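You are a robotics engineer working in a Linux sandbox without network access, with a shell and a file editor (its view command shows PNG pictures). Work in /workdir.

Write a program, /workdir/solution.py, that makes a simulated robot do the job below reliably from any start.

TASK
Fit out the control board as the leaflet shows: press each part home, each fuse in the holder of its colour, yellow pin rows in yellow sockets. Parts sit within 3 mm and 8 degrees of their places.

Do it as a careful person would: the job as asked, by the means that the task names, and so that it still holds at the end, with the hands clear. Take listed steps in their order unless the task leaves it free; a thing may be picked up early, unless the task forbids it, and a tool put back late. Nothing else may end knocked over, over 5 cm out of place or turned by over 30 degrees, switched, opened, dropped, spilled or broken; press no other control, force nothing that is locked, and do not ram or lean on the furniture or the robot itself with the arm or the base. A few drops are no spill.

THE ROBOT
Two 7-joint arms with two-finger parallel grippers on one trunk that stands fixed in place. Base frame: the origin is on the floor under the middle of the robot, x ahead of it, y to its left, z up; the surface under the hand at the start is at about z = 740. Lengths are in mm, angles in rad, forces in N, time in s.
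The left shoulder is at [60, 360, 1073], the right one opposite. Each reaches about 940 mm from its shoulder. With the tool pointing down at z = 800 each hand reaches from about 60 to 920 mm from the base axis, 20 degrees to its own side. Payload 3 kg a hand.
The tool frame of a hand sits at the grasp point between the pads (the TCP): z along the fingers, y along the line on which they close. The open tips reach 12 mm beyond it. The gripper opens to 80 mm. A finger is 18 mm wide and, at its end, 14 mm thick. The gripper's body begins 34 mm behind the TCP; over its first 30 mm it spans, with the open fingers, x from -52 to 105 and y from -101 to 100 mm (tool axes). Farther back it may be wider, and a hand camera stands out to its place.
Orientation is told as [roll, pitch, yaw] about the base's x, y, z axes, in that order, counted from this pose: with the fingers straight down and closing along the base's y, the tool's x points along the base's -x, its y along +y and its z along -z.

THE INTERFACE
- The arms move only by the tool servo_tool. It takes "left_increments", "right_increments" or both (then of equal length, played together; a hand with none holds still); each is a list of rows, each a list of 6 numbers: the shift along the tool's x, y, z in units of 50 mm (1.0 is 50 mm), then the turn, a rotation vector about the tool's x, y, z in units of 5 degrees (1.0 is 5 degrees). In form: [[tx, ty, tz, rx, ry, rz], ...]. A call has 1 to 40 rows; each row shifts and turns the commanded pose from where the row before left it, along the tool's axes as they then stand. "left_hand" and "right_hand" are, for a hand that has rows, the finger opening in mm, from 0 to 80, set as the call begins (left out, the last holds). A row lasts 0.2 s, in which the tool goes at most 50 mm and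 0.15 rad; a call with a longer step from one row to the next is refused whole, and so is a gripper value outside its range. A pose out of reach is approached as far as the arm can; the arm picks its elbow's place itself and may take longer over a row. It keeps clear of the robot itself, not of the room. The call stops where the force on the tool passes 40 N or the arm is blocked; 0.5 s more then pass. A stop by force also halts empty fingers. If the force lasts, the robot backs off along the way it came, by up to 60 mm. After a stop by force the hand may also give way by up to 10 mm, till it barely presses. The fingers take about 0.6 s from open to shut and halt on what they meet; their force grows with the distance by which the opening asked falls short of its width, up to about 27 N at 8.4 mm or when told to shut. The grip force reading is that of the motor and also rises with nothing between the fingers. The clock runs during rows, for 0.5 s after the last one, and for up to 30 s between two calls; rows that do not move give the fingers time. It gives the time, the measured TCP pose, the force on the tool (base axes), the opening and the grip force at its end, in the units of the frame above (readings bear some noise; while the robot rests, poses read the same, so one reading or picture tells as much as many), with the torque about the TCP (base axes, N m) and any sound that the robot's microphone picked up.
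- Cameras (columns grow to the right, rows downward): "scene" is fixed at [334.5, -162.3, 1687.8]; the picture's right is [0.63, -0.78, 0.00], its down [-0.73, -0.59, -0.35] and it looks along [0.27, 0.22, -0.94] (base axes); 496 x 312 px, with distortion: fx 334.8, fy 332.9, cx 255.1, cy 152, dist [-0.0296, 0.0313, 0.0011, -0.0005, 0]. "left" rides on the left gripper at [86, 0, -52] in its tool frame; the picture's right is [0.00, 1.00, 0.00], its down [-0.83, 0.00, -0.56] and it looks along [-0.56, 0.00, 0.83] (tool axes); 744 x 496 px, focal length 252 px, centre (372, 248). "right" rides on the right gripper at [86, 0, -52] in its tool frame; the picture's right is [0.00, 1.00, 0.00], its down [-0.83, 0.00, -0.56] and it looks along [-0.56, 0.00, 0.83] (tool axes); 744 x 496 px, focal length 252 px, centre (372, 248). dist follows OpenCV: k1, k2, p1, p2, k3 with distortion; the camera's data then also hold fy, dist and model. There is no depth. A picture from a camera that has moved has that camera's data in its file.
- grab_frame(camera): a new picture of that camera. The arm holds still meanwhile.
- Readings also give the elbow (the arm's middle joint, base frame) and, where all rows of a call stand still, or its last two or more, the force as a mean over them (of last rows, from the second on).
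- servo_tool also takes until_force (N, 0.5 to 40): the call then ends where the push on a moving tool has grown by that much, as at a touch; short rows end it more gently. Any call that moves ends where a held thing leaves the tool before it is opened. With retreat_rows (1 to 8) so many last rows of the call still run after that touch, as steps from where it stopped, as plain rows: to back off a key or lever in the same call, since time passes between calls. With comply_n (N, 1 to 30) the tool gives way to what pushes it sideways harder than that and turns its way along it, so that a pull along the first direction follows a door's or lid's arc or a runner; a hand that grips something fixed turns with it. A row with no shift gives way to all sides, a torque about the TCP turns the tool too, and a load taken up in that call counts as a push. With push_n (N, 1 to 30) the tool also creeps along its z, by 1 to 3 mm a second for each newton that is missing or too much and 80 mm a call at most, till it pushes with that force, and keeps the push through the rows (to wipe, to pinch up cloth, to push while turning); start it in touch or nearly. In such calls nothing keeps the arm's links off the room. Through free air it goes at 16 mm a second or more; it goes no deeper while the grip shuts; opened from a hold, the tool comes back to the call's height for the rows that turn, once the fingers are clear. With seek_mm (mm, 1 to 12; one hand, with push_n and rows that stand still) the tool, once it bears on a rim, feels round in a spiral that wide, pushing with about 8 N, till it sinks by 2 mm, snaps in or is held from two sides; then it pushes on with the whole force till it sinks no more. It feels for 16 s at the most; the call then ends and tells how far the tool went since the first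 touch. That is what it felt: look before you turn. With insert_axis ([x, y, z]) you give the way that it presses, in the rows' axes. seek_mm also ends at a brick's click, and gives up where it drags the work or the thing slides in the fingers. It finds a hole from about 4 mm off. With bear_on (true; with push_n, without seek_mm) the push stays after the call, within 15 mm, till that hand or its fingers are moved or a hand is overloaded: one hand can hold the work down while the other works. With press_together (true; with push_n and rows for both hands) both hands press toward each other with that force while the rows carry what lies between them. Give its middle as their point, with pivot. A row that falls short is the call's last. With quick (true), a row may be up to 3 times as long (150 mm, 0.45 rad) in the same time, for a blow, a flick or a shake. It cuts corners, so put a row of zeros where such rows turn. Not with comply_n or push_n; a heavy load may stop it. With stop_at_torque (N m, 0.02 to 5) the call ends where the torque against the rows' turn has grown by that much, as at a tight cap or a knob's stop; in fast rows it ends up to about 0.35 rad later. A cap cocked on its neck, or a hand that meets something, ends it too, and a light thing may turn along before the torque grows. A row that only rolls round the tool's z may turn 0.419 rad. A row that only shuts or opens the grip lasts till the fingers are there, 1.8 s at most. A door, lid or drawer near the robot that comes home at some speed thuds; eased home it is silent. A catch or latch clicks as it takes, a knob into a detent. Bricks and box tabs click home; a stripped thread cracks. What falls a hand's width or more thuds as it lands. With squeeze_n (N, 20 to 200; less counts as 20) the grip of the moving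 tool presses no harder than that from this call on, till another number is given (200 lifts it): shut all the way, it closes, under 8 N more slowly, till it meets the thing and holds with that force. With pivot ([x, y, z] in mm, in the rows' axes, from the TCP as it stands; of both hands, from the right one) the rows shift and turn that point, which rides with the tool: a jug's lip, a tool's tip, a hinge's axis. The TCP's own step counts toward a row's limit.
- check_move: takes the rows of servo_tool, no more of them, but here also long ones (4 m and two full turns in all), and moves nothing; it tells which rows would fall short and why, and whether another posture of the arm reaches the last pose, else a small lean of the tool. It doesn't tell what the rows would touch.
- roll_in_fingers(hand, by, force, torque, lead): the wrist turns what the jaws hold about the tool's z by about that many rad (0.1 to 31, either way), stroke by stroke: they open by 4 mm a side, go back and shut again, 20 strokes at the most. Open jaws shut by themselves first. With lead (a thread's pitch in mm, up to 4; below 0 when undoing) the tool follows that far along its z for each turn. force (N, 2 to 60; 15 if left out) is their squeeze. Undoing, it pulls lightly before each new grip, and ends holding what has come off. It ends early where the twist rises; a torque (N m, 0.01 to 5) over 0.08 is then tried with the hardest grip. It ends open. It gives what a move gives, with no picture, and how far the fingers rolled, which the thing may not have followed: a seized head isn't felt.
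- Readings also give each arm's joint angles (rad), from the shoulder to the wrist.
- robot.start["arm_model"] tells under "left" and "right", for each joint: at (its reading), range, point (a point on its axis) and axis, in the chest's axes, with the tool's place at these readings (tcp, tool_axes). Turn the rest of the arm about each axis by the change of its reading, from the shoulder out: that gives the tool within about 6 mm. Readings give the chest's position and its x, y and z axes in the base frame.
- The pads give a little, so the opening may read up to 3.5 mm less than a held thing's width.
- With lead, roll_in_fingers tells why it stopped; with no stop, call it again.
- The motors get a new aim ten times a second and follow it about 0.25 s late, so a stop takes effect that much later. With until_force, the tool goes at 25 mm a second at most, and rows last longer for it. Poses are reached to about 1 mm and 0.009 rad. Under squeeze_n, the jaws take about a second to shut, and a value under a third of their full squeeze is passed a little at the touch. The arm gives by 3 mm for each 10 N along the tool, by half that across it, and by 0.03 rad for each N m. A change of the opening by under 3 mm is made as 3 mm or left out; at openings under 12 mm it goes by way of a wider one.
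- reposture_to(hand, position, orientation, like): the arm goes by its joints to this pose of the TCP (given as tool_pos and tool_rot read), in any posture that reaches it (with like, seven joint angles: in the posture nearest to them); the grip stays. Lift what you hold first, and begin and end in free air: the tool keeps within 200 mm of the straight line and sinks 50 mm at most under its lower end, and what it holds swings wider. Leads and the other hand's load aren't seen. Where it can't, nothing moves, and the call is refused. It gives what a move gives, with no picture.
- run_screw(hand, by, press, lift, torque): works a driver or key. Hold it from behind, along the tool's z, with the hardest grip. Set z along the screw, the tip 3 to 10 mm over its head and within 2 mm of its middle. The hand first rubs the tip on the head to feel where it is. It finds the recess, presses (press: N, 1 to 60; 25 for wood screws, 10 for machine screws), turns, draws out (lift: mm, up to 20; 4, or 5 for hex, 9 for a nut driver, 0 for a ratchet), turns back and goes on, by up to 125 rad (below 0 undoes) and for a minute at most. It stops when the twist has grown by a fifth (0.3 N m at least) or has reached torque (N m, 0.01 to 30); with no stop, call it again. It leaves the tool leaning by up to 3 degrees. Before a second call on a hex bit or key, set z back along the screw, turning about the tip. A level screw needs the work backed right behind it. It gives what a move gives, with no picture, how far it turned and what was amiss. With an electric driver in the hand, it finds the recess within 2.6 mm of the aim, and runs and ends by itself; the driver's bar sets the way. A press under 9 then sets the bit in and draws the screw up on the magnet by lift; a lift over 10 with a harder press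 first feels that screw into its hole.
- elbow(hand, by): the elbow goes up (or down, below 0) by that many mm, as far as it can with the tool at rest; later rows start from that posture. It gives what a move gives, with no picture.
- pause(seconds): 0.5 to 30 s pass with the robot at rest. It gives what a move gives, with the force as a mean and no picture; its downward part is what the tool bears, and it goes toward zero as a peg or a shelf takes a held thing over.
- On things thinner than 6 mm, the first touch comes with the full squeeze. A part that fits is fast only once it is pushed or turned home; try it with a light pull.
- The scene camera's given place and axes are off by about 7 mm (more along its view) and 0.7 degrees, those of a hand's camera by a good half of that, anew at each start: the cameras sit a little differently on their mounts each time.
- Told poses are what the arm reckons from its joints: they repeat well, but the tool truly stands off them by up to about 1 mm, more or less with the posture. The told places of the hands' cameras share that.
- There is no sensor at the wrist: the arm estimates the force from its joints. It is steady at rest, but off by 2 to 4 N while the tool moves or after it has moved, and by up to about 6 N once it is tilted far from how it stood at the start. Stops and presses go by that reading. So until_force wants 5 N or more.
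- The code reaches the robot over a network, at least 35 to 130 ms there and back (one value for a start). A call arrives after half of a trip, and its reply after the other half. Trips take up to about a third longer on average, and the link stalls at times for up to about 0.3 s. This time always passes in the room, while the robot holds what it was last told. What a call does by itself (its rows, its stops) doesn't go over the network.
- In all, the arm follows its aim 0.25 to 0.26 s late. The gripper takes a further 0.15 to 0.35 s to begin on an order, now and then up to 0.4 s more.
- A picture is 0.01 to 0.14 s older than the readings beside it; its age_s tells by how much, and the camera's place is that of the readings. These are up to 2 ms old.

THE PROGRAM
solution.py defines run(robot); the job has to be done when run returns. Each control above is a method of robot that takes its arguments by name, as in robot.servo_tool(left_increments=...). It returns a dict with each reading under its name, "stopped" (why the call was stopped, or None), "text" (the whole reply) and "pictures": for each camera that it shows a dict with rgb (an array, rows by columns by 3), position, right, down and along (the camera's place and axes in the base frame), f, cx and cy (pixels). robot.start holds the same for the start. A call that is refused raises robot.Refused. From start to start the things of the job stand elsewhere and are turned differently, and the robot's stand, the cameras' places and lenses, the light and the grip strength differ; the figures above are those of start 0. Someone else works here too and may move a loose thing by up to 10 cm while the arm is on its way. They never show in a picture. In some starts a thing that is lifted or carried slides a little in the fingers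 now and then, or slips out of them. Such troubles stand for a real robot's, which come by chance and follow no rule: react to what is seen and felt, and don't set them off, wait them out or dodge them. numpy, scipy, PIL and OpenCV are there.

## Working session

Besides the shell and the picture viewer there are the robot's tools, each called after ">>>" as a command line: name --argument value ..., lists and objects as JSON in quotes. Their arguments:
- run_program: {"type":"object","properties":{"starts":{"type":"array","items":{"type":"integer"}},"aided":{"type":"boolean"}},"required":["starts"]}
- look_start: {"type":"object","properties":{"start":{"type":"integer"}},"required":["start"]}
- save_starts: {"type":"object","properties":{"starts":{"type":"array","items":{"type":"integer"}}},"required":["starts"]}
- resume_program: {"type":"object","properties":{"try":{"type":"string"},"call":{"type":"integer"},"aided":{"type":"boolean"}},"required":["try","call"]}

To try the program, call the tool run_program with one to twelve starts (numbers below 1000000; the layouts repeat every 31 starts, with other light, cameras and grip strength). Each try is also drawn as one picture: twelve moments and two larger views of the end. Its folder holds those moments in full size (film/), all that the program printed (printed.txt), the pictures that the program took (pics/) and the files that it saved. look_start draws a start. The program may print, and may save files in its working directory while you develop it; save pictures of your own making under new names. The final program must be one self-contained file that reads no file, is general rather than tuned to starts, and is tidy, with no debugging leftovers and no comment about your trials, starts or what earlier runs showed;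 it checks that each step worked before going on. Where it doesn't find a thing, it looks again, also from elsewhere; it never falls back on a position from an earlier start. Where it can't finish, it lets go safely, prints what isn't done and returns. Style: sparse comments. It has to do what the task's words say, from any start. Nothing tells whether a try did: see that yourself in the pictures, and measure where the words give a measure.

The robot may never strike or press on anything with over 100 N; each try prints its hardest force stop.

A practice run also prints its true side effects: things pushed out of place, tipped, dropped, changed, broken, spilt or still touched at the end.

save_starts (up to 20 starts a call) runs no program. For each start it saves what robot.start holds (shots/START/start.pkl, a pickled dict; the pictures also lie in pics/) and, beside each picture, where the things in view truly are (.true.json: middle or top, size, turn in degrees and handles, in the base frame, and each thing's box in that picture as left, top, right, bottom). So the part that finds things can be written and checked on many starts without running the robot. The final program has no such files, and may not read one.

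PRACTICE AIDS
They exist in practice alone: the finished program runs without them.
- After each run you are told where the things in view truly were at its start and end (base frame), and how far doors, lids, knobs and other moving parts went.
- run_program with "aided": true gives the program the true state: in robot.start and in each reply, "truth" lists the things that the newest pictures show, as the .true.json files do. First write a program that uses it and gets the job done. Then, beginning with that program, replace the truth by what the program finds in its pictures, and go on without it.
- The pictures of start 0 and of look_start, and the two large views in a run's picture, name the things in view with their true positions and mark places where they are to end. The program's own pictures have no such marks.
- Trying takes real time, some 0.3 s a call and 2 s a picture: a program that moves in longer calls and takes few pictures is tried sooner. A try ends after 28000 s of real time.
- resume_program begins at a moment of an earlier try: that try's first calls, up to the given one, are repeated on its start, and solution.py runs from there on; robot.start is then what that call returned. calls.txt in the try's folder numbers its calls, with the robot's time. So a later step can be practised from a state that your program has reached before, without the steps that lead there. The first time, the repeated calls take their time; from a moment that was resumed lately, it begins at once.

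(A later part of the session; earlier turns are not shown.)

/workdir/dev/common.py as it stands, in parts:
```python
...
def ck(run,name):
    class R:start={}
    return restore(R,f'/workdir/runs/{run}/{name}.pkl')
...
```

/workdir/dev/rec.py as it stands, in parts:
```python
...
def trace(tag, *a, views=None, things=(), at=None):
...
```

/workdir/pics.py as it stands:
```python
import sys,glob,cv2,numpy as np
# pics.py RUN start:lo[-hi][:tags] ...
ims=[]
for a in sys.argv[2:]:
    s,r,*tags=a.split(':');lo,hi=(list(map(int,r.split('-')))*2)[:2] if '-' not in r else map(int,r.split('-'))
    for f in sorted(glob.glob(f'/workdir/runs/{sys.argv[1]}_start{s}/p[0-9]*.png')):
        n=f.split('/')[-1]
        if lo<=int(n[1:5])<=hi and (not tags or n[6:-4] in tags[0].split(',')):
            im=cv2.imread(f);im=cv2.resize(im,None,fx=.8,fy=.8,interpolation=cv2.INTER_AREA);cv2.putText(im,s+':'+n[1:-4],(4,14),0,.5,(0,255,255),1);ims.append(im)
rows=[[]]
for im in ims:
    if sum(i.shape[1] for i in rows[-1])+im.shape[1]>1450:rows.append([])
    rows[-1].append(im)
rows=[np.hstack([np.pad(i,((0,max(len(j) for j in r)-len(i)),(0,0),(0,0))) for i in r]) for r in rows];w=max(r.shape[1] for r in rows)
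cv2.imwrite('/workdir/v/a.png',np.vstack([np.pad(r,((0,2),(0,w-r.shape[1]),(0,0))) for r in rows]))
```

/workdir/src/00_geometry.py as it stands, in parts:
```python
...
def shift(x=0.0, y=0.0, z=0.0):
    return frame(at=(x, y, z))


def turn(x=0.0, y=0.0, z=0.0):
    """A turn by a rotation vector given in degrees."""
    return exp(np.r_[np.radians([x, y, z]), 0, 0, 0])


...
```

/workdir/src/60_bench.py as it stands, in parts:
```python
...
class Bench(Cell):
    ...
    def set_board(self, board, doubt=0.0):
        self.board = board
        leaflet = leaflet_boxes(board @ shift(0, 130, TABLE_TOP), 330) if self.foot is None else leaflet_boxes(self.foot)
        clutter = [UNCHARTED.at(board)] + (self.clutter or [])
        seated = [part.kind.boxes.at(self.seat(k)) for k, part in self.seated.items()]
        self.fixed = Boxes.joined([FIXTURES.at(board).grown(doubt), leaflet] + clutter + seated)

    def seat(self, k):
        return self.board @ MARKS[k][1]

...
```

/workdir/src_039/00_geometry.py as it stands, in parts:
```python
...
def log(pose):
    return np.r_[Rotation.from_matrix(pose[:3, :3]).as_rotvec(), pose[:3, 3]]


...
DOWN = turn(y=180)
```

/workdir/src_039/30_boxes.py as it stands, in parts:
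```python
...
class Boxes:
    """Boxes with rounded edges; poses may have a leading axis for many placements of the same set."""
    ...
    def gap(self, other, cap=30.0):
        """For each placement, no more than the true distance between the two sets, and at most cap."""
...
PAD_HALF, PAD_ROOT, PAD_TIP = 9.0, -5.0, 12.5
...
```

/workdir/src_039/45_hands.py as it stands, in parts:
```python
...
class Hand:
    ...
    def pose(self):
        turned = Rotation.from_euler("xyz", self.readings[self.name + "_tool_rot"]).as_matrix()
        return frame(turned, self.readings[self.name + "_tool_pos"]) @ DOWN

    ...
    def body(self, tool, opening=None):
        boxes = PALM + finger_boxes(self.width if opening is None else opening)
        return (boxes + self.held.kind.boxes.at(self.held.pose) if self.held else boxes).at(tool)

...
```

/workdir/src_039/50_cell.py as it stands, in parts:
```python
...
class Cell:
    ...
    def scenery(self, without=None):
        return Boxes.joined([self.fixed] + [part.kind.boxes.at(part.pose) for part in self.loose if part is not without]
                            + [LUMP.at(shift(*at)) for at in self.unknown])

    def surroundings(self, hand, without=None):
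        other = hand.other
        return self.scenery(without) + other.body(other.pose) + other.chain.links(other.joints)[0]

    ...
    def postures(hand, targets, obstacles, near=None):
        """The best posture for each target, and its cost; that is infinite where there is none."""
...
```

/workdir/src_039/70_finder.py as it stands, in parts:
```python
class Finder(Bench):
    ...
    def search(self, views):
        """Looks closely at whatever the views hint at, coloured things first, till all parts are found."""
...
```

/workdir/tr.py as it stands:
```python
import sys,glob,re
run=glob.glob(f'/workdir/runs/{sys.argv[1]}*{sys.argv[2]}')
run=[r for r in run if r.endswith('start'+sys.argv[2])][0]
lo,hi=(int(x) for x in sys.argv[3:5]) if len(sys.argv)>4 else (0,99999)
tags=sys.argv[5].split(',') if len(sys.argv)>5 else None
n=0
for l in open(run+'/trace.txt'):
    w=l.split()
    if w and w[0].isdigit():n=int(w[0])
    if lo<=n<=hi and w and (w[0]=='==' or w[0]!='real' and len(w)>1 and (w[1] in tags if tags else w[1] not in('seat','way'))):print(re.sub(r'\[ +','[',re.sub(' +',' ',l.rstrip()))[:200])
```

View /workdir/v/a.png

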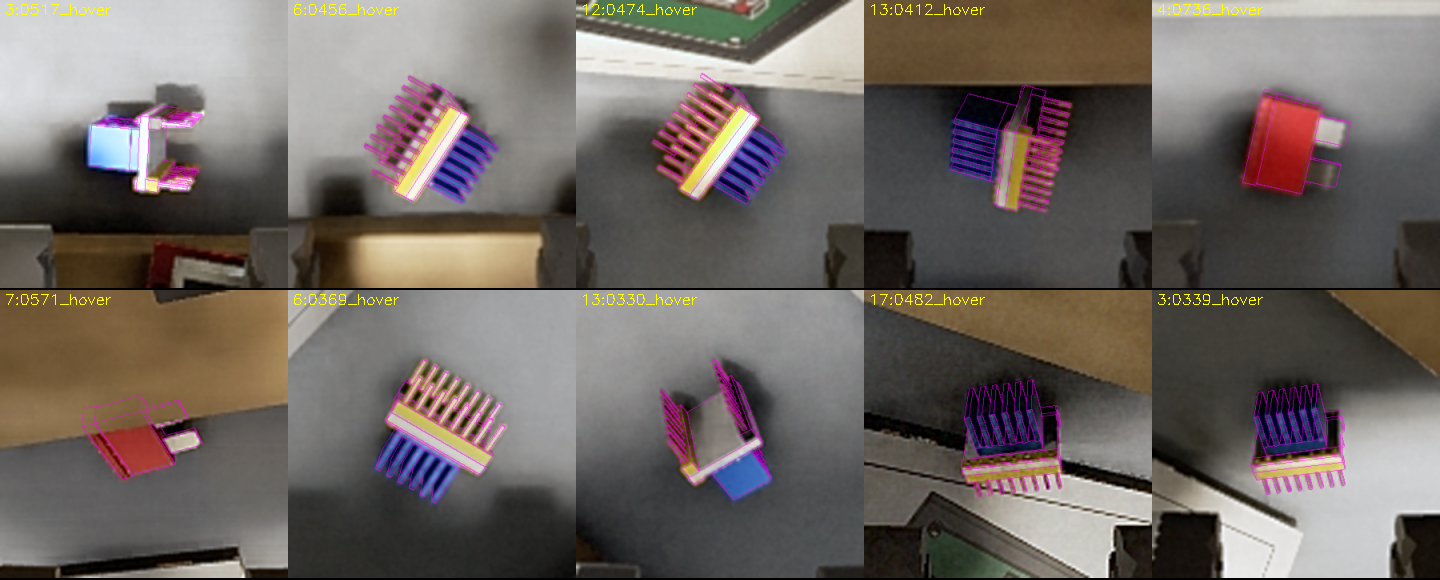

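```bash
cd /workdir; for s in 3 4 5 6 7 10 12 13 14 17; do grep -B3 -A7 -E "eased" runs/039_start$s/trace.txt | grep -E "push|eased|risen|blocked|pressed|after" | sed "s/^/$s: /" | sed -E 's/ +/ /g' | cut -c1-150; done | head -120
```

```text
3: 768 push (0, 0) [0. 0.16 9.88] [0.21 0.47 6.48] [-1.72 0.41 0.39] [ 5.8 3.7 29.3] False 4.4
3: 769 eased [-1.87 0.96 0.38] [ 4.4 0.8 -0.3]
3: 772 risen 0.0 0.0 [ 0.43 -0.07 -0.25 -0.05 -0.11 0.69]
3: 775 risen 0.0 -0.02 [ 0.39 -0.06 -0.29 -0.02 -0.15 0.67]
3: 778 risen 2.8 1.5 [ 0.29 0.28 -0.68 -1.02 -1.7 2.27]
3: 787 pressed 30.0 [ 0.35 0.95 -0.38] [ 0.8 1.2 28.9] True
3: 791 after 0.12 | true [0.2 0.4 0.6] 0.0
4: 323 push (0, 0) [-0.16 -0.2 8.23] [-0.1 -0.03 1.24] [ 1.1 0.4 -1.36] [ 3.4 -1.4 29.9] False 12.8
4: 324 eased [-0.83 -1.59 -1.67] [-0.5 0.8 1.2]
4: 327 risen -0.1 0.0 [-0.13 0.17 0.24 -0.11 0.38 -0.76]
4: 330 risen 2.3 0.18 [-0.13 0.23 0.24 -0.06 0.39 -0.64]
4: 333 risen 5.2 0.27 [-0.12 0.16 0.25 0.03 0.3 -0.48]
4: 336 risen 7.1 0.29 [-0.09 0.27 0.2 0.14 0.51 -0.59]
4: 339 risen 10.2 0.15 [-0.29 0.23 0.21 0.17 0.13 -0.59]
4: 1029 push (0, 0) [ 0.32 -0.05 9.76] [0.44 0.59 5.86] [-3.63 0.33 -0.76] [ 1.7 -4.4 29.7] False 4.0
4: 1030 eased [-4.06 -0.76 -0.67] [ 1.1 -0.5 1.2]
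4: 1033 risen 0.0 0.0 [-0.32 0.2 0.26 0.48 0.17 -0.08]
4: 1036 risen 0.0 -0.06 [-0.3 0.23 0.23 0.52 0.16 -0.14]
4: 1039 risen -0.1 -0.21 [-0.39 0.2 0.58 0.56 -1.4 -0.3 ]
4: 1042 risen 9.0 1.23 [-0.81 -0.36 0.94 0.93 -1.45 1.04]
4: 1051 pressed 30.0 [-0.32 -0.45 2.51] [-0.2 -3.7 26.7] True
4: 1186 push (0, 0) [0.23 0.23 9.12] [0.29 0.51 6.72] [ 0.12 -1.14 0.18] [ 4.8 -1.8 29.6] False 35.8
4: 1187 eased [-0.12 -1.34 0.27] [ 2.9 -3.7 0.4]
4: 1190 risen 0.0 0.0 [ 0.57 -2.69 -0.13 -0.17 -0.41 3.82]
4: 1193 risen 0.4 0.27 [ 0.31 -2.94 -0.04 -0.32 -0.34 3.75]
4: 1196 risen 3.3 3.1 [ 0.19 -4.18 -0.08 -0.73 -0.4 5.41]
4: 1205 pressed 30.0 [ 0.13 -0.04 2.1 ] [ 1.6 1.3 28.6] True
4: 1209 after 2.4 | true [-6.3 -1. 4.5] 3.0
5: 240 push (0, 0) [0.04 0.15 8.7 ] [-1.18 0.45 3.69] [-0.94 0.05 0.27] [ 2.2 0.9 29.4] False 19.2
5: 241 eased [-0.59 -0.5 0.27] [-0.1 1.1 1. ]
5: 244 risen 0.0 0.0 [ 0.99 0.28 0.06 0.58 -0.36 0.36]
5: 247 risen -0.2 -0.71 [ 0.66 0.16 0.02 0.62 -0.44 -0.04]
5: 250 risen 1.8 0.38 [ 0.04 0.48 0.07 0.78 -0.61 1.05]
5: 253 risen 8.1 6.3 [ 0.41 2.93 -0.19 0.87 -0.61 4.2 ]
5: 262 pressed 30.0 [ 0.35 -2.16 -0.34] [ 0.7 -1.5 29.3] True
6: 872 push (0, 0) [-0.06 -0.1 11.79] [-0.19 -0.16 10.19] [-0.04 -0.38 9.71] [ 2.4 -1.7 28.5] False 22.1
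6: 873 eased [ 0.12 -1.7 9.3 ] [ 1. -4.1 2.1]
6: 880 push (0.7, 0.5) [ 0.86 0.63 11.99] [ 0.61 0.9 10.39] [0.63 0.51 9.92] [ 2.7 -2.7 28.2] False 22.1
6: 881 eased [-0.18 -0.67 9.3 ] [ 2.3 -4.3 0.3]
6: 888 push (-0.7, -0.5) [-0.54 -0.24 12.19] [-0.34 -0.56 8.09] [-0.31 -0.56 1.11] [ 2. -1.6 27.5] True 22.1
6: 896 pressed 30.0 [0.04 0.68 0.6 ] [ 2.7 -2.3 29.2] True
6: 900 after 0.7 | true [-1.6 0.6 0.8] 0.0
7: 1054 push (0, 0) [-0.2 -0.06 10.21] [-0.32 0.87 5.11] [ 1.95 -0.21 -1.37] [ 3.3 1. 29.3] False 4.2
7: 1055 eased [ 2.03 -0.74 -1.38] [ 4.5 -0.1 0.4]
7: 1058 risen 0.0 0.0 [ 0.11 0.17 -0.53 0.08 -0.44 0.35]
7: 1061 risen 0.0 -0.03 [ 0.09 0.2 -0.53 0.05 -0.39 0.32]
7: 1064 risen 2.0 1.89 [-0.54 -0.5 -1.15 0.17 -1.39 2.03]
7: 1073 pressed 30.0 [ 0.07 2.38 -0.77] [-1.7 2.2 30.2] True
7: 1077 after -0.27 | true [-0.5 1. -0.1] 0.0
7: 1299 push (0, 0) [-0.03 -0.13 10.62] [ 0.1 -0.43 6.22] [ 0.4 -0.03 5.31] [ 8.2 -3. 27. ] False 10.9
7: 1300 eased [-0.04 -0.9 5.41] [ 3.5 -1.7 -0.4]
7: 1303 risen 0.0 0.0 [-0.04 0.38 0.26 -0.56 -0.86 0.57]
7: 1306 risen 0.0 -0.05 [-0.06 0.41 0.26 -0.58 -0.8 0.49]
7: 1309 risen 4.0 -0.05 [-0.07 0.42 0.27 -0.77 -0.73 0.48]
7: 1312 risen 7.3 -0.16 [-0.08 0.39 0.26 -0.92 -0.87 0.38]
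7: 1315 risen 9.9 0.0 [-0.13 0.43 0.24 -0.74 -0.97 0.48]
7: 1318 risen 11.9 0.0 [-0.1 0.4 0.24 -0.72 -0.84 0.52]
7: 1335 push (0, 0) [-0.17 -0.03 10.54] [ 0.24 -0.37 6.14] [ 0.48 -0.37 5.83] [ 0.9 -1.8 29.8] False 10.9
7: 1336 eased [ 0.39 -0.52 5.84] [ 2.8 -1.9 2.1]
7: 1346 push (0.7, 0.5) [ 1.44 0.67 10.25] [0.86 0.08 6.65] [ 0.18 -0.19 5.93] [ 6.9 -3.6 27.8] False 10.9
7: 1347 eased [-0.09 -0.85 5.94] [ 3.2 -2.3 0.6]
7: 1356 push (-0.7, -0.5) [-0.76 0.02 10.64] [-0.26 -0.53 6.04] [-0.17 -0.59 5.93] [ 3.4 -0.9 27.7] False 10.9
7: 1357 eased [-0.17 -0.78 5.93] [ 3.3 -2.8 1. ]
7: 1367 push (-0.5, 0.7) [-0.73 0.89 10.64] [-0.51 0.07 7.54] [-0.23 -0.34 5.83] [ 5.4 -3.7 28.8] False 10.9
7: 1368 eased [-0.45 -0.89 5.84] [ 5.5 -2.9 -0.1]
7: 1375 push (0.5, -0.7) [ 0.5 -0.47 9.85] [ 0.32 -0.87 6.34] [ 0.16 -1.07 6.03] [ 4.8 -2.3 27.6] False 10.9
7: 1376 eased [-0.04 -1.37 6.04] [ 3.4 -2.8 0.3]
7: 1380 risen -0.3 0.0 [-0.09 0.35 0.11 -0.85 -0.78 0.37]
7: 1383 risen 1.4 -0.25 [-0.08 0.32 0.12 -0.95 -0.9 0.16]
7: 1386 risen 5.2 0.27 [-0.12 0.37 0.15 -0.88 -0.96 0.61]
7: 1389 risen 7.0 0.16 [-0.13 0.36 0.15 -0.98 -1.11 0.5 ]
7: 1392 risen 9.8 -0.03 [-0.12 0.38 0.14 -1.16 -0.86 0.31]
7: 1395 risen 12.3 0.18 [-0.1 0.35 0.15 -1.16 -1.02 0.55]
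7: 1416 push (0, 0) [-0.34 0.36 10.77] [ 0.38 -0.24 6.87] [ 0.18 -0.29 6.46] [ 1.8 -1.7 29.1] False 10.9
7: 1417 eased [ 0.06 -0.55 6.57] [ 3. -1.8 0. ]
7: 1427 push (0.7, 0.5) [ 0.86 0.36 10.58] [0.78 0.16 7.38] [ 0.21 -0.07 6.66] [ 8.4 -3.6 29.2] False 10.9
7: 1428 eased [-0.34 -0.93 6.56] [ 4.6 -2.9 0.9]
7: 1435 push (-0.7, -0.5) [-0.5 -0.34 11.07] [-0.58 -0.84 6.77] [-0.5 -0.67 6.36] [ 2.3 -1.9 27.5] False 10.9
7: 1436 eased [-0.54 -1.03 6.46] [ 4.9 -2. 1.4]
7: 1441 push (-0.5, 0.7) [-0.6 0.4 9.97] [ 0.02 -0.24 6.77] [-0.1 -0.19 6.26] [ 1.8 -0.8 28.6] False 10.9
7: 1442 eased [-0.41 -0.77 6.36] [ 3.8 -2.8 -1.2]
7: 1452 push (0.5, -0.7) [ 1.06 -0.94 11.07] [ 0.34 -0.63 6.97] [-0.27 -0.83 6.36] [ 5.9 -3.4 28.5] False 10.9
7: 1453 eased [-0.39 -1.19 6.36] [ 3.4 -2.7 0.6]
7: 1457 risen -1.4 0.0 [-0.09 0.39 0.1 -1. -0.84 0.29]
7: 1460 risen 1.5 0.07 [-0.15 0.42 0.13 -0.97 -1.04 0.3 ]
7: 1463 risen 4.8 0.03 [-0.21 0.39 0.21 -0.96 -1.07 0.23]
7: 1466 risen 7.3 0.1 [-0.21 0.39 0.22 -0.79 -0.97 0.3 ]
7: 1469 risen 9.6 0.03 [-0.17 0.39 0.23 -0.92 -1.03 0.26]
7: 1472 risen 12.4 0.09 [-0.2 0.38 0.21 -1.18 -1.2 0.31]
7: 1597 push (0, 0) [-0.05 -0.24 10.44] [ 0.15 -0.47 6.34] [-0.02 -0.45 3.07] [ 2. 2. 29.7] False 10.9
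7: 1598 eased [ 0.3 -1.03 1.15] [ 2.3 2.6 -0.3]
7: 1601 risen 0.0 0.0 [ 0.38 0.11 -0.07 0.17 -0.38 0.26]
7: 1604 risen 0.0 0.03 [ 0.32 0.04 -0.08 0.36 -0.57 0.25]
7: 1607 risen 3.0 2.95 [-1.35 0.01 -0.26 1.09 -1.49 2.05]
7: 1616 pressed 30.0 [ 1.04 -0.23 -0.35] [ 0.4 1.9 29. ] True
7: 1620 after -0.15 | true [-0.5 0.8 -0.3] 1.0
12: 720 push (0, 0) [ 0.29 -0.5 9.51] [-0.6 -0.11 5.91] [-0.19 0.86 -0.16] [ 1.3 -2.1 30.6] False 4.4
12: 721 eased [-0.01 1.94 -0.18] [ 1.1 -2.4 0.9]
12: 724 risen 0.1 0.0 [-0.14 0.09 0.37 -0.61 -0.09 0.47]
12: 727 risen 0.1 -0.09 [-0.12 0.1 0.59 -1.07 -0.71 0.38]
12: 730 risen 0.1 -0.15 [-0.12 0.06 0.83 -1.82 -1.69 0.31]
12: 733 risen 10.9 -0.07 [ 0. 0.14 1.16 -2.47 -2.38 0.41]
12: 736 risen 11.1 -0.19 [ 0.01 0.16 1.2 -2.61 -2.54 0.3 ]
12: 756 push (0, 0) [-0.1 -0.04 10.46] [-0.57 -0.36 5.63] [-0.48 0.06 5.05] [ 1.1 1.2 30.2] False 4.1
12: 757 eased [-0.28 1.09 4.93] [ 3. -3.2 -0.2]
12: 765 push (0.7, 0.5) [0.51 0.41 9.44] [0.51 0.39 5.54] [0.43 1.33 4.55] [ 2.8 -3.9 29.9] False 4.1
12: 766 eased [0.49 2.01 4.64] [ 2.2 -3.5 0.1]
12: 769 risen 0.0 0.0 [-0.04 0.1 0.42 -0.81 -1.25 0.38]
12: 772 risen 0.1 0.01 [-0.08 0.13 0.48 -0.87 -1.26 0.4 ]
12: 775 risen 4.1 0.02 [-0.06 0.1 0.6 -1.6 -1.84 0.4 ]
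12: 778 risen 6.6 -0.1 [-0.03 0.09 0.6 -1.44 -2.04 0.28]
12: 781 risen 9.8 -0.19 [ 0.02 0.09 0.6 -1.62 -1.98 0.19]
12: 939 push (0, 0) [-0.11 -0.36 8.56] [-0.49 0.48 4.99] [-0.29 -1.48 -1.74] [ 6. 0.4 30.3] False 36.0
12: 940 eased [-0.5 -1.78 -1.82] [ 1.3 -0.3 3.1]
12: 943 risen 0.0 0.0 [-0.03 -0.43 -0.28 -0.16 -0.32 0.13]
12: 946 risen 0.0 -0.14 [ 0.01 -0.27 -0.15 -0.51 -0.29 0.15]
12: 949 risen 0.1 -0.23 [-0.15 -0.24 -0.2 -0.89 -0.24 0.03]
12: 952 risen 9.5 -0.01 [-0.2 -0.31 -0.22 -0.84 -0.65 0.16]
12: 955 risen 11.0 0.2 [-0.22 -0.37 -0.21 -0.66 -0.75 0.3 ]
17: 859 push (0, 0) [-0.03 0.01 8.86] [-0.14 0.3 4.56] [-0.57 -0.33 -0.36] [ 4.1 -1.1 31.7] False 25.1
```

```bash
cd /workdir; python3 tr.py 039 4 1040 1500 board,check,push,pressed,after,blocked,TROUBLE | cut -c1-150; grep -A12 -E "^## 10(29|30|31|34|37|40) " runs/039_start4/log.txt | grep -E "^##|tool_pos|contact_force|push|crept|creep" | cut -c1-200 | head -40
```

```text
1049 board [0.06 -0.82 2.11 1.51 -0.59 2.82] [0.33]
1051 pressed 30.0 [-0.32 -0.45 2.51] [-0.2 -3.7 26.7] True
1055 after 3.01 | true [-4.9 0.3 3.1] 3.0
== 6 blue fuse True False [([0.4, 0.9, 5.8], -88.0, 3)] ck 1055
1104 check [0.64 0.24 1.08] [-1.17 1.55 0.43] -1.0 [-0.71 0.53 29.71] | true [0.5 -1.1 1.2] 1.0
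1104 board [0.5 -2.44 0.31 0.19 0.38 3.77] [0.06, 0.05, 0.42]
1121 check [0.46 0.31 0.92] [-0.06 0.22 0.12] -1.0 [-0.42 0.43 31.04] | true [2.9 -0.9 1.6] 2.8
1121 board [0.43 -2.51 0.22 0.2 0.09 3.76] [0.06, 0.04, 0.41]
1138 check [-0.1 -0.1 0.01] [-0.19 1.28 -0.5 ] -1.0 [-0.45 1.71 33.42] | true [0.3 -0.4 0.8] -1.4
1138 board [0.54 -2.5 0.25 -0.45 0.4 3.53] [0.07, 0.41]
1144 push (0, 0) [0.24 -0.05 11.38] [0.03 -0.09 6.59] [0.15 -0.15 0.78] [1.4 -1.1 26.6] True 21.8
1150 board [0.51 -2.48 0.06 -0.4 0.34 4.26] [0.01, 0.03, 0.35]
1152 pressed 30.0 [-0.15 0.47 1.29] [2. 0. 28.7] True
1156 after 2.69 | true [-1.7 -1.2 2.2] 3.0
== 7 relay True False [([-0.7, 1.3, 2.6], -87.0, 3)] ck 1156
1180 check [-0.47 0.08 0.1 ] [0.2 -0.14 -0.17] -0.94 [-0.06 -6.04 16.24] | true [-0.5 0. 0.4] 0.8
1180 board [0.35 -1.4 0.16 -0.26 -0.55 3.12] [0.2]
1186 push (0, 0) [0.23 0.23 9.12] [0.29 0.51 6.72] [0.12 -1.14 0.18] [4.8 -1.8 29.6] False 35.8
1203 board [0.67 -1.38 -0.22 -0.39 -0.15 4.1 ] [0.35]
1205 pressed 30.0 [0.13 -0.04 2.1 ] [1.6 1.3 28.6] True
1209 after 2.4 | true [-6.3 -1. 4.5] 3.0
== 8 display True False [([-0.3, 1.3, 7.7], -88.0, 3)] ck 1209
1259 check [0.67 0.17 1.23] [0.49 0.61 -0.21] -1.0 [0.15 -0.58 22.49] | true [1.4 -0.7 0.9] 0.3
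1259 board [0.3 -0.46 -0.44 -1.37 -0.02 3.47] [0.13]
1274 check [-0.21 0.25 -0.1 ] [0. 0.31 -0.06] -1.0 [-0.11 -0.72 24.21] | true [0.2 -0.7 0.7] 1.9
1274 board [0.16 -2.53 0.34 0.36 0.03 3.75] [0.04, 0.0, 0.41]
1282 push (0, 0) [-0.05 -0.16 10.47] [-0.04 -0.38 6.27] [-0.05 1.42 -0.42] [3.7 -3.3 25.5] True 14.0
1288 board [-0.07 -2.58 0.11 -0.13 0.1 4.17] [0.01, -0.02, 0.45]
1290 pressed 30.0 [-0.75 0.3 0.16] [3. -2.7 29.4] True
1294 after 0.56 | true [-1.5 -0.8 0.7] 3.0
== 9 plug True False [([0.5, 0.8, 1.6], -87.0, 3)] ck 1294
1363 check [-0.02 -0.01 -0.17] [-0.14 -0.47 -0.47] -1.0 [-0.3 -0.01 21.48] | true [0.4 0.5 0. ] 0.4
1363 board [0.02 -0.34 0.44 0.04 -0.22 1.94] [0.18]
1371 push (0, 0) [0.02 0.49 11.13] [-0.16 0.09 8.63] [-0.53 0.11 0.64] [1.7 -0.3 23.1] True 10.8
1377 board [0.05 -0.65 0.29 -0.18 0.33 2.61] [0.19]
1379 pressed 30.0 [-0.09 0.03 1.23] [2.1 -0.9 28.9] True
1383 after 2.23 | true [-3.3 0.6 1.7] 3.0
== 10 plug True False [([0.6, 0.9, 3.6], -87.0, 3)] ck 1383
1435 check [0.01 -0.04 -0.06] [-0.04 -0.32 -0.54] -1.0 [-0.62 -0.05 21.32] | true [0.2 1. 0.5] 0.7
1435 board [0.04 -1.34 -0. 0.21 -0.5 3.19] [0.33]
1439 push (0, 0) [0.01 0.25 10.58] [0.15 0.02 8.28] [-0.75 0.25 0.71] [0.4 -0.8 28.9] True 10.8
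1445 board [0.08 -1.47 -0.01 0.24 -0.39 3.62] [0.39]
1447 pressed 30.0 [-0.36 -0.28 0.99] [0.4 -1.9 29.3] True
1451 after 2.39 | true [-4.2 -0.2 2.2] 3.0
== 11 plug True False [([-0.2, 1.0, 4.6], -87.0, 3)] ck 1451
## 1029 servo_tool {'left_increments': ([0.0, 0.0, 0.0, 0.0, 0.0, 0.0], 6), 'push_n': 30.0, 'insert_axis': [0.59, -0.14, 0.8], 'comply_n': 3}
left_tool_pos: [702.8, -47.2, 799.9]
left_contact_force: [1.7, -4.4, 29.7]
right_tool_pos: [419.7, -340.2, 970.5]
## 1030 servo_tool {'left_increments': ([0.0, 0.0, 0.0, 0.0, 0.0, 0.0], 6), 'push_n': 1, 'insert_axis': [0.59, -0.14, 0.8], 'comply_n': 3}
left_tool_pos: [702.2, -47.1, 800.0]
left_contact_force: [1.1, -0.5, 1.2]
right_tool_pos: [420.2, -340.1, 970.3]
## 1031 servo_tool {'left_increments': ([-0.0, 0.0, 0.0, 0.0, 0.0, 0.0], 1)}
left_tool_pos: [702.2, -47.1, 800.0]
left_contact_force: [1.2, -0.5, 1.3]
right_tool_pos: [420.2, -340.1, 970.3]
## 1034 servo_tool {'left_increments': ([-1.21, -0.09, -2.18, 0.0, 0.0, 0.0], 1)}
left_tool_pos: [702.2, -47.2, 800.0]
left_contact_force: [2.1, -1.6, -1.5]
right_tool_pos: [420.2, -340.0, 970.0]
right_contact_force: [1.4, -1.2, -1.8]
## 1037 servo_tool {'left_increments': ([-1.61, -0.09, -3.42, -0.06, -0.06, -0.03], 1)}
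left_tool_pos: [700.7, -47.3, 799.9]
left_contact_force: [1.1, -1.3, -8.4]
right_tool_pos: [420.4, -340.0, 969.9]
right_contact_force: [1.3, -1.1, -1.7]
## 1040 servo_tool {'left_increments': ([-2.59, 0.37, -5.77, -0.12, -0.1, 0.04], 1)}
left_tool_pos: [701.2, -47.2, 807.9]
left_contact_force: [-0.3, 0.0, -9.4]
right_tool_pos: [420.3, -340.1, 969.9]
right_contact_force: [1.4, -1.1, -1.5]
```

```bash
cd /workdir; cat > lifts.py <<'E'
import re,sys,glob
for d in sorted(glob.glob(f'runs/{sys.argv[1]}_start*')):
    try:T=open(d+'/trace.txt').read().splitlines();L=open(d+'/log.txt').read()
    except OSError:continue
    calls={int(m[1]):m[2] for m in re.finditer(r'## (\d+) (.*?)(?=\n## |\Z)',L,re.S)}
    row=[];last=''
    for l in T+['0 end']:
        w=l.split()
        if len(w)>1 and w[1]=='risen':
            n=int(w[0]);c=calls[n-2];h='left' if 'left_incr' in c.splitlines()[0] else 'right'
            f=eval(re.search(h+r'_contact_force: (.*)',calls[n-1])[1]);hd=re.search('heard: (.*)',c)
            if not row:row=[d[5:],n,last]
            row.append(f'{float(w[2]):.1f}/{f[2]:.0f}N/b{float(w[3]):.1f}'+(hd[1] if hd else ''))
        else:
            if row:print(*row);row=[]
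            if len(w)>1 and w[1]=='eased':last='d'+re.findall(r'-?\d+\.\d*',l)[2]
E
python3 lifts.py 039; python3 lifts.py 035
```

```text
039_start12 724 d-0.18 0.1/1N/b0.0 0.1/-4N/b-0.1 0.1/-8N/b-0.1 10.9/-3N/b-0.1 11.1/-2N/b-0.2
039_start12 769 d4.64 0.0/0N/b0.0 0.1/-6N/b0.0 4.1/-1N/b0.0 6.6/-3N/b-0.1 9.8/-1N/b-0.2
039_start12 943 d-1.82 0.0/3N/b0.0 0.0/-0N/b-0.1 0.1/-6N/b-0.2 9.5/-1N/b-0.0 11.0/-1N/b0.2
039_start17 863 d-0.36 0.0/0N/b0.0 0.0/-4N/b0.1 0.6/-9N/b0.7 9.3/-10N/b4.8
039_start3 772 d0.38 0.0/-0N/b0.0 0.0/-4N/b-0.0 2.8/-12N/b1.5
039_start4 327 d-1.67 -0.1/1N/b0.0 2.3/-1N/b0.2 5.2/-0N/b0.3 7.1/-1N/b0.3 10.2/-1N/b0.1
039_start4 1033 d-0.67 0.0/1N/b0.0 0.0/-2N/b-0.1 -0.1/-8N/b-0.2 9.0/-10N/b1.2
039_start4 1190 d0.27 0.0/0N/b0.0 0.4/-5N/b0.3 3.3/-8N/b3.1
039_start5 244 d0.27 0.0/1N/b0.0 -0.2/-5N/b-0.7 1.8/-8N/b0.4 8.1/-8N/b6.3
039_start7 1058 d-1.38 0.0/0N/b0.0 0.0/-3N/b-0.0 2.0/-12N/b1.9
039_start7 1303 d5.41 0.0/-0N/b0.0 0.0/-5N/b-0.1 4.0/-4N/b-0.1 7.3/-3N/b-0.2 9.9/-2N/b0.0 11.9/-3N/b0.0
039_start7 1380 d6.04 -0.3/-4N/b0.0 1.4/-3N/b-0.2 5.2/-3N/b0.3 7.0/-2N/b0.2 9.8/-2N/b-0.0 12.3/-1N/b0.2
039_start7 1457 d6.36 -1.4/-3N/b0.0 1.5/-3N/b0.1 4.8/-4N/b0.0 7.3/-4N/b0.1 9.6/-3N/b0.0 12.4/-5N/b0.1
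039_start7 1601 d1.15 0.0/-0N/b0.0 0.0/-4N/b0.0 3.0/-9N/b3.0
035_start0 1120 d-8.19 0.0/2N/b0.0 1.2/-1N/b0.1 4.7/-2N/b0.1 7.3/-1N/b0.4 9.6/-1N/b0.4 12.0/-1N/b0.3
035_start1 626 d0.73 0.0/1N/b0.0 -0.1/-6N/b-0.2 6.8/-0N/b0.1 8.6/0N/b0.0 10.9/-0N/b0.1
035_start11 588 d1.49 0.0/1N/b0.0 0.1/-5N/b0.1 1.6/-8N/b1.2 12.3/2N/b6.8
035_start17 237 d0.11 0.1/1N/b0.0 3.4/-0N/b0.6 5.4/-0N/b0.7 7.5/-1N/b0.8 9.6/-1N/b1.0
035_start6 860 d-0.47 0.0/2N/b0.0 0.0/-4N/b0.2 1.0/-8N/b1.1 8.3/-10N/b2.4
035_start6 1007 d-0.47 0.0/0N/b0.0 0.1/-8N/b0.1 3.4/-9N/b2.8
035_start6 1118 d5.19 0.3/1N/b0.0 2.5/1N/b-0.2 4.8/1N/b-0.2 7.3/1N/b0.0 9.8/1N/b-0.0 13.0/1N/b-0.2
035_start6 1266 d3.14 0.0/1N/b0.0 0.7/-2N/b0.6 4.3/-4N/b4.2
035_start9 926 d5.23 0.0/-0N/b0.0 0.2/-4N/b0.0 5.1/-2N/b0.2 7.7/-2N/b0.2 9.9/-3N/b-0.2 12.8/-2N/b0.0
```

```bash
cd /workdir; python3 tr.py 039 7 1240 1620 route,grip,gauge,check,taken,TROUBLE,laid,inspect | cut -c1-170; python3 pics.py 039 7:1285-1415:gauge,check,seat
```

```text
== 9 plug True False [([-0.7, 0.2, 0.1], -90.0, 2)] ck 1252
1252 route 10 plug 15.4 right [722. -176. 760.] 88.05 True
1260 grip 14.3 14.78 31.3 False
1269 gauge right [-1.41 0.26 1. ] [-0.11 -0.07 -3.59] 0.17 1000.0 | true [-0.9 -0.5 -0.3] -2.9
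1279 taken [-0.05 0.16 0.23 -0.21 -0.18 -0.22] 10.9 [1.4 -1.9 -1.3] [-1. -0.3 0. ]
1289 gauge left [0.11 -0.14 0.46] [-0.94 -2.38 2.79] 0.7 1000.0 | true [0.6 0.5 -1. ] -0.2
1294 check [-0.2 0.25 -0.29] [0.34 -0.41 -0.36] -1.0 [1.03 0.37 20.89] | true [0.4 -0.5 -1. ] -0.5
1326 gauge left [-0.02 -0.28 -0.69] [0.59 1.02 0.66] 0.64 1000.0 | true [0.6 0.2 -0.7] -0.7
1331 check [-0.21 0.39 -0.34] [0.61 -0.58 -0.53] -1.0 [0.68 0.44 20.22] | true [-0.1 -0.3 -0.8] -0.7
1403 gauge left [0.21 0.07 -0.52] [-0.12 1.21 -0.05] 0.65 1000.0 | true [1.1 0.7 -0.2] -0.7
1408 check [-0.14 0.28 -0.25] [0.42 -0.44 -0.41] -1.0 [0.54 0.39 19.71] | true [0.5 -0.2 -1. ] 0.3
1473 TROUBLE the part does not go in
1476 laid [0.11 -0.4 0.28] 4.77
1486 inspect [501. 10. 747.] plug 2.16 119.8 | true [0.5 0.2 0.2] -0.0
1486 route 10 plug 5.14 right [501. 10. 751.] 0.0 True
1493 grip 11.2 11.6 31.6 False
1500 gauge right [0.22 0.32 0.24] [-0.42 1.39 -1.49] 0.79 546.78 | true [0.3 -0. -0.9] 0.2
1507 check [-0.19 -0.03 -0.18] [-0.09 1.17 0.12] -1.0 [0.59 0.12 15.47] | true [0.7 -0.3 -0.2] -0.3
== 10 plug True False [([-0.2, -0.2, 0.1], -91.0, 1)] ck 1523
1523 route 11 plug 17.73 right [608. -80. 760.] 88.05 True
1531 grip 20.0 14.78 0.0 False
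1533 TROUBLE the plug is not to be had at [608. -80. 760.]
1542 inspect [608. -80. 761.] plug 2.28 1000.0 | true [0.6 0.3 0.3] 1.9
1542 route 11 plug 24.55 left [609. -80. 760.] 88.05 True
1550 grip 14.3 14.78 32.2 False
1559 gauge left [-0.76 0.04 0.31] [0.05 3.97 1.53] 0.34 1000.0 | true [-0.3 -0.1 -0.6] -0.8
1571 taken [-0.03 0.09 0.07 0.32 0.31 -0.01] 10.9 [-2. -0.4 1. ] [1.9 -2.7 -2.2]
1582 gauge right [-0.46 0.55 0.57] [-2.66 -0.18 -2.3 ] 0.69 1000.0 | true [-0.2 0.2 0.1] 0.5
1588 check [-0.21 0.26 -0.24] [-0.03 1.1 0.07] -1.0 [0.72 -0.49 23.82] | true [-0.5 -0.9 -0.4] 0.0
== 11 plug True False [([-0.8, -0.6, 0.1], -92.0, 1)] ck 1620
```

View /workdir/v/a.png

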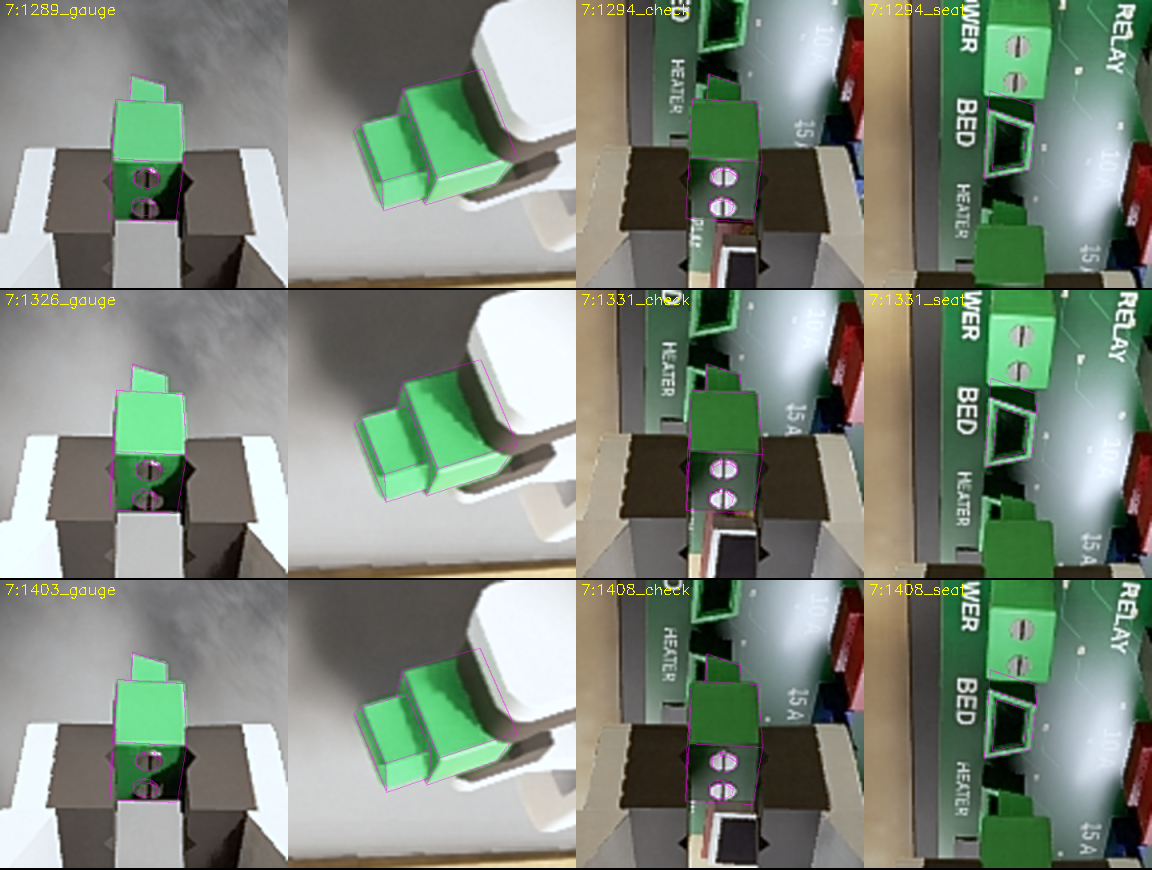

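```bash
cd /workdir; python3 tr.py 039 7 240 270 | cut -c1-170; grep -E -A1 "^## 26[0-9] " runs/039_start7/log.txt | grep -E "^(##|--|stopped)" | cut -c1-200; python3 tr.py 039 17 595 618 | cut -c1-170;  grep -E "^(## 61[0-7] |-- )" runs/039_start17/log.txt | cut -c1-200; python3 tr.py 039 10 470 530 | cut -c1-170
```

```text
242 taken [0.06 0.12 -0.04 -0.57 0.01 -0.04] 8.1 [0.9 -0.3 0.3] [0.2 -1.3 -0.8]
250 gauge right [-0.38 0.19 0.24] [-0.45 -0.52 -0.09] 1.22 1000.0 | true [-0.6 -0. 0. ] -0.0
257 check [-0.32 -0.04 -0.32] [0.13 -0.64 -0.18] -0.97 [0.06 -0.01 21.67] | true [-0.4 0.4 -0.1] -0.7
257 board [0.27 0.21 -0.24 -0.07 -0.63 0.14] [0.8]
265 push (0, 0) [0.06 -0.45 8.47] [0.08 0.12 3.87] [-0.33 0.65 -0.73] [5.9 2.5 26.5] True 8.1
267 TROUBLE the part cannot be pressed
== 0 driver True False [([-0.6, 0.3, 0.7], -90.0, 1)] ck 268
268 route 1 driver 21.23 left [750. 225. 762.] 106.08 True
## 260 servo_tool {'right_increments': ([-0.3, -0.03, -2.06, 0.01, 0.01, 0.07], 1), 'until_force': 12}
--
## 261 servo_tool {'right_increments': ([0.58, -0.04, 1.91, 0.01, 0.01, 0.07], 1), 'until_force': 12}
--
## 262 servo_tool {'right_increments': ([-0.42, -0.07, -2.1, 0.01, 0.01, 0.07], 1), 'until_force': 12}
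--
## 263 servo_tool {'right_increments': ([0.44, -0.0, 1.91, -0.03, 0.01, -0.09], 1), 'until_force': 12}
--
## 264 servo_tool {'right_increments': ([2.26, 0.09, 9.41, -0.03, 0.01, -0.09], 1), 'until_force': 6.0}
--
## 265 servo_tool {'right_increments': ([0.0, 0.0, 0.0, 0.0, 0.0, 0.0], 6), 'push_n': 30.0, 'insert_axis': [0.4, -0.11, 0.91], 'comply_n': 3}
--
## 266 servo_tool {'right_increments': ([0.0, 0.0, 0.0, 0.0, 0.0, 0.0], 1), 'squeeze_n': 200, 'right_hand': 17.1}
--
## 267 servo_tool {'right_increments': ([-0.35, 0.25, -31.64, -0.02, 0.07, -0.07], 1)}
--
## 268 servo_tool {'right_increments': ([-3.06, -0.87, -38.49, 0.25, 0.46, -0.03], 2), 'until_force': 15}
--
## 269 reposture_to {'hand': 'right', 'position': [605.9, -385.29, 1071.5], 'orientation': [-0.24, -0.19, -0.02], 'like': [0.54, -0.1, -0.52, 2.22, -0.39, 0.86, 0.29]}
600 gauge left [-0.72 0.06 0.72] [0.09 -1.85 -0.31] 0.81 1000.0 | true [-0.4 0.1 0.1] 0.9
606 check [0.01 0.09 -0.08] [0.1 -0.53 0.21] -0.97 [4.42 -0.11 12.8 ] | true [-0.6 -0.4 0.5] 0.6
606 board [-0.08 0.41 -0. 0.05 -0.17 0.58] [0.42]
614 push (0, 0) [0.3 0.23 8.66] [0.05 0.9 5.58] [-0.05 -0.12 0.12] [3.8 -7.4 24.6] True 24.8
616 TROUBLE the part cannot be pressed
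== 4 radio True False [([-1.0, 0.3, 1.4], -90.0, 1)] ck 617
617 route 5 red fuse 24.9 right [791. -27. 756.] 90.0 True
## 610 servo_tool {'left_increments': ([0.43, -0.15, 1.99, -0.1, -0.08, 0.03], 1), 'until_force': 12}
## 611 servo_tool {'left_increments': ([-0.44, -0.21, -1.95, 0.06, -0.08, -0.05], 1), 'until_force': 12}
## 612 servo_tool {'left_increments': ([0.29, 0.16, 1.95, 0.03, 0.1, -0.01], 1), 'until_force': 12}
## 613 servo_tool {'left_increments': ([2.31, -0.11, 9.46, 0.03, 0.1, -0.01], 1), 'until_force': 6.0}
## 614 servo_tool {'left_increments': ([0.0, 0.0, 0.0, 0.0, 0.0, 0.0], 6), 'push_n': 30.0, 'insert_axis': [0.32, -0.16, 0.93], 'comply_n': 3}
## 615 servo_tool {'left_increments': ([0.0, 0.0, 0.0, 0.0, 0.0, 0.0], 1), 'squeeze_n': 200, 'left_hand': 33.8}
## 616 servo_tool {'left_increments': ([0.2, 0.16, -31.71, 0.06, 0.0, -0.07], 1)}
## 617 servo_tool {'left_increments': ([-2.53, -0.79, -38.62, 0.41, 0.41, -0.14], 2), 'until_force': 15}
-- REFUSED reposture_to it found no way there; nothing moved
-- REFUSED reposture_to it found no way there; nothing moved
475 spot [0.37 -0.19 -0.48] grasp [0. 0. 21.86] [0. 0. -1.] 13.86 5.0 7.56 | true [0.5 0. -0. ] 0.4
478 taken [0.06 0.02 0.09 0.28 -0.35 -0.35] 12.8 [-2.9 -1.4 4.3] [2.2 -1. 1.6]
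490 gauge right [-0.18 0.3 0.49] [-0.39 1.01 -0.98] 1.42 1000.0 | true [-0.3 -0.5 -0. ] -1.0
498 check [0.05 -0.14 -0.01] [0.66 -0.5 0.75] -1.0 [0.78 0.17 22.68] | true [-0.8 -0.4 -0.7] 0.1
498 board [0.18 -0.19 0.01 0.12 -0.09 -0.13] [0.36]
499 TROUBLE the driver slipped out at [687. 33. 792.]
514 inspect [611. 17. 773.] None 0 None
523 inspect [635. 99. 773.] None 0 None
```

```bash
cd /workdir; cat > dev/t_x.py <<'E'
exec(open('/workdir/dev/common.py').read())
for run,n,k,hi in (('039_start7','ck268',0,1),('039_start17','ck617',4,0)):
    b=ck(run,n);hand=b.hands[hi]
    part=b.seated.pop(k);b.set_board(b.board)
    top = b.seat(k) @ shift(0,0, part.kind.top + PAD_TIP)
    tools = np.array([top @ turn(z=yaw) @ DOWN @ shift(x, y) for yaw in range(0, 360, 45) for x in (0, -3, 3) for y in (0, -4, 4)])
    room = hand.body(tools, 0).gap(b.scenery(), 4)
    b.seated[k]=part;b.set_board(b.board)
    print(room.reshape(8,-1).max(1),b.seat(k)[:3,3],b.board[:3,3])
    for h in (35,50,70):
        T=shift(z=h)@tools[::9];print(h,hand.body(T).gap(b.surroundings(hand)),b.postures(hand,T,b.surroundings(hand))[1])
    print(hand.joints,hand.chain.low,hand.chain.high,hand.other.pose[:3,3])
    p=hand.pose@shift(z=38);obs=b.surroundings(hand)
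    print([(i,round(float(g),1),obs.sizes[i].round()) for i in range(len(obs.poses)) for g in [hand.body(p).gap(Boxes(obs.poses[i:i+1],obs.sizes[i:i+1]))] if g<16])
E
OMP_NUM_THREADS=1 python3 dev/t_x.py; grep -E -A22 "^## 26[78] " runs/039_start7/log.txt | grep -E "right_(joint|tool)"
```

```text
[4. 4. 4. 4. 4. 4. 4. 4.] [736.62 119.71 774.44] [704.62  59.71 766.79]
35 [30. 30. 30. 30. 30. 30. 30. 30.] [inf inf inf inf inf inf inf inf]
50 [30. 30. 30. 30. 30. 30. 30. 30.] [inf inf inf inf inf inf inf inf]
70 [30. 30. 30. 30. 30. 30. 30. 30.] [inf inf inf inf inf inf inf inf]
[ 0.61  1.06  0.08  1.05 -0.29  0.87  0.81] [-2.86 -1.73 -2.86  0.1  -2.86 -0.58 -3.65] [2.86 1.73 2.86 3.04 2.86 3.12 2.08] [420.3 339.6 969.8]
[(46, 14.5, array([ 1., 10.,  0.,  0.])), (49, 14.7, array([ 1., 10.,  0.,  0.])), (51, 14.9, array([ 8., 10.,  1.,  0.])), (52, 13.3, array([4., 7., 1., 0.])), (53, 4.8, array([4., 7., 4., 0.]))]
[4. 4. 4. 4. 4. 4. 4. 4.] [ 735.05 -100.29  773.96] [704.63 -40.57 766.31]
35 [30.  26.6 26.6 26.6 30.  26.6 26.6 26.6] [inf inf inf inf inf inf inf inf]
50 [30. 30. 30. 30. 30. 30. 30. 30.] [inf inf inf inf inf inf inf inf]
70 [30. 30. 30. 30. 30. 30. 30. 30.] [inf inf inf inf inf inf inf inf]
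[ 0.27  1.18  0.53  0.96 -0.35  0.99 -0.91] [-2.86 -1.73 -2.86  0.1  -2.86 -0.58 -3.65] [2.86 1.73 2.86 3.04 2.86 3.12 2.08] [ 420.3 -340.1  970.3]
[(29, 11.7, array([ 2., 11.,  4.,  0.])), (30, 14.9, array([ 2., 11.,  4.,  0.])), (81, 9.3, array([ 1., 10.,  1.,  0.])), (82, 7.1, array([ 1., 10.,  0.,  0.])), (83, 11.8, array([0., 9., 3., 0.])), (84, 12.7, array([ 1., 10.,  1.,  0.])), (85, 10.5, array([ 1., 10.,  0.,  0.])), (86, 15.2, array([0., 9., 3., 0.])), (87, 7.6, array([10., 13.,  1.,  0.])), (88, 5.9, array([7., 8., 1., 0.]))]
right_tool_pos: [723.8, 116.4, 805.5]
right_tool_rot: [0.0, -0.258, -0.002]
right_joint angles: [0.604, 1.145, 0.072, 0.998, -0.3, 0.81, 0.817]
right_tool_pos: [717.6, 116.4, 844.0]
right_tool_rot: [-0.014, -0.244, 0.002]
right_joint angles: [0.607, 1.059, 0.077, 1.049, -0.295, 0.866, 0.812]
```

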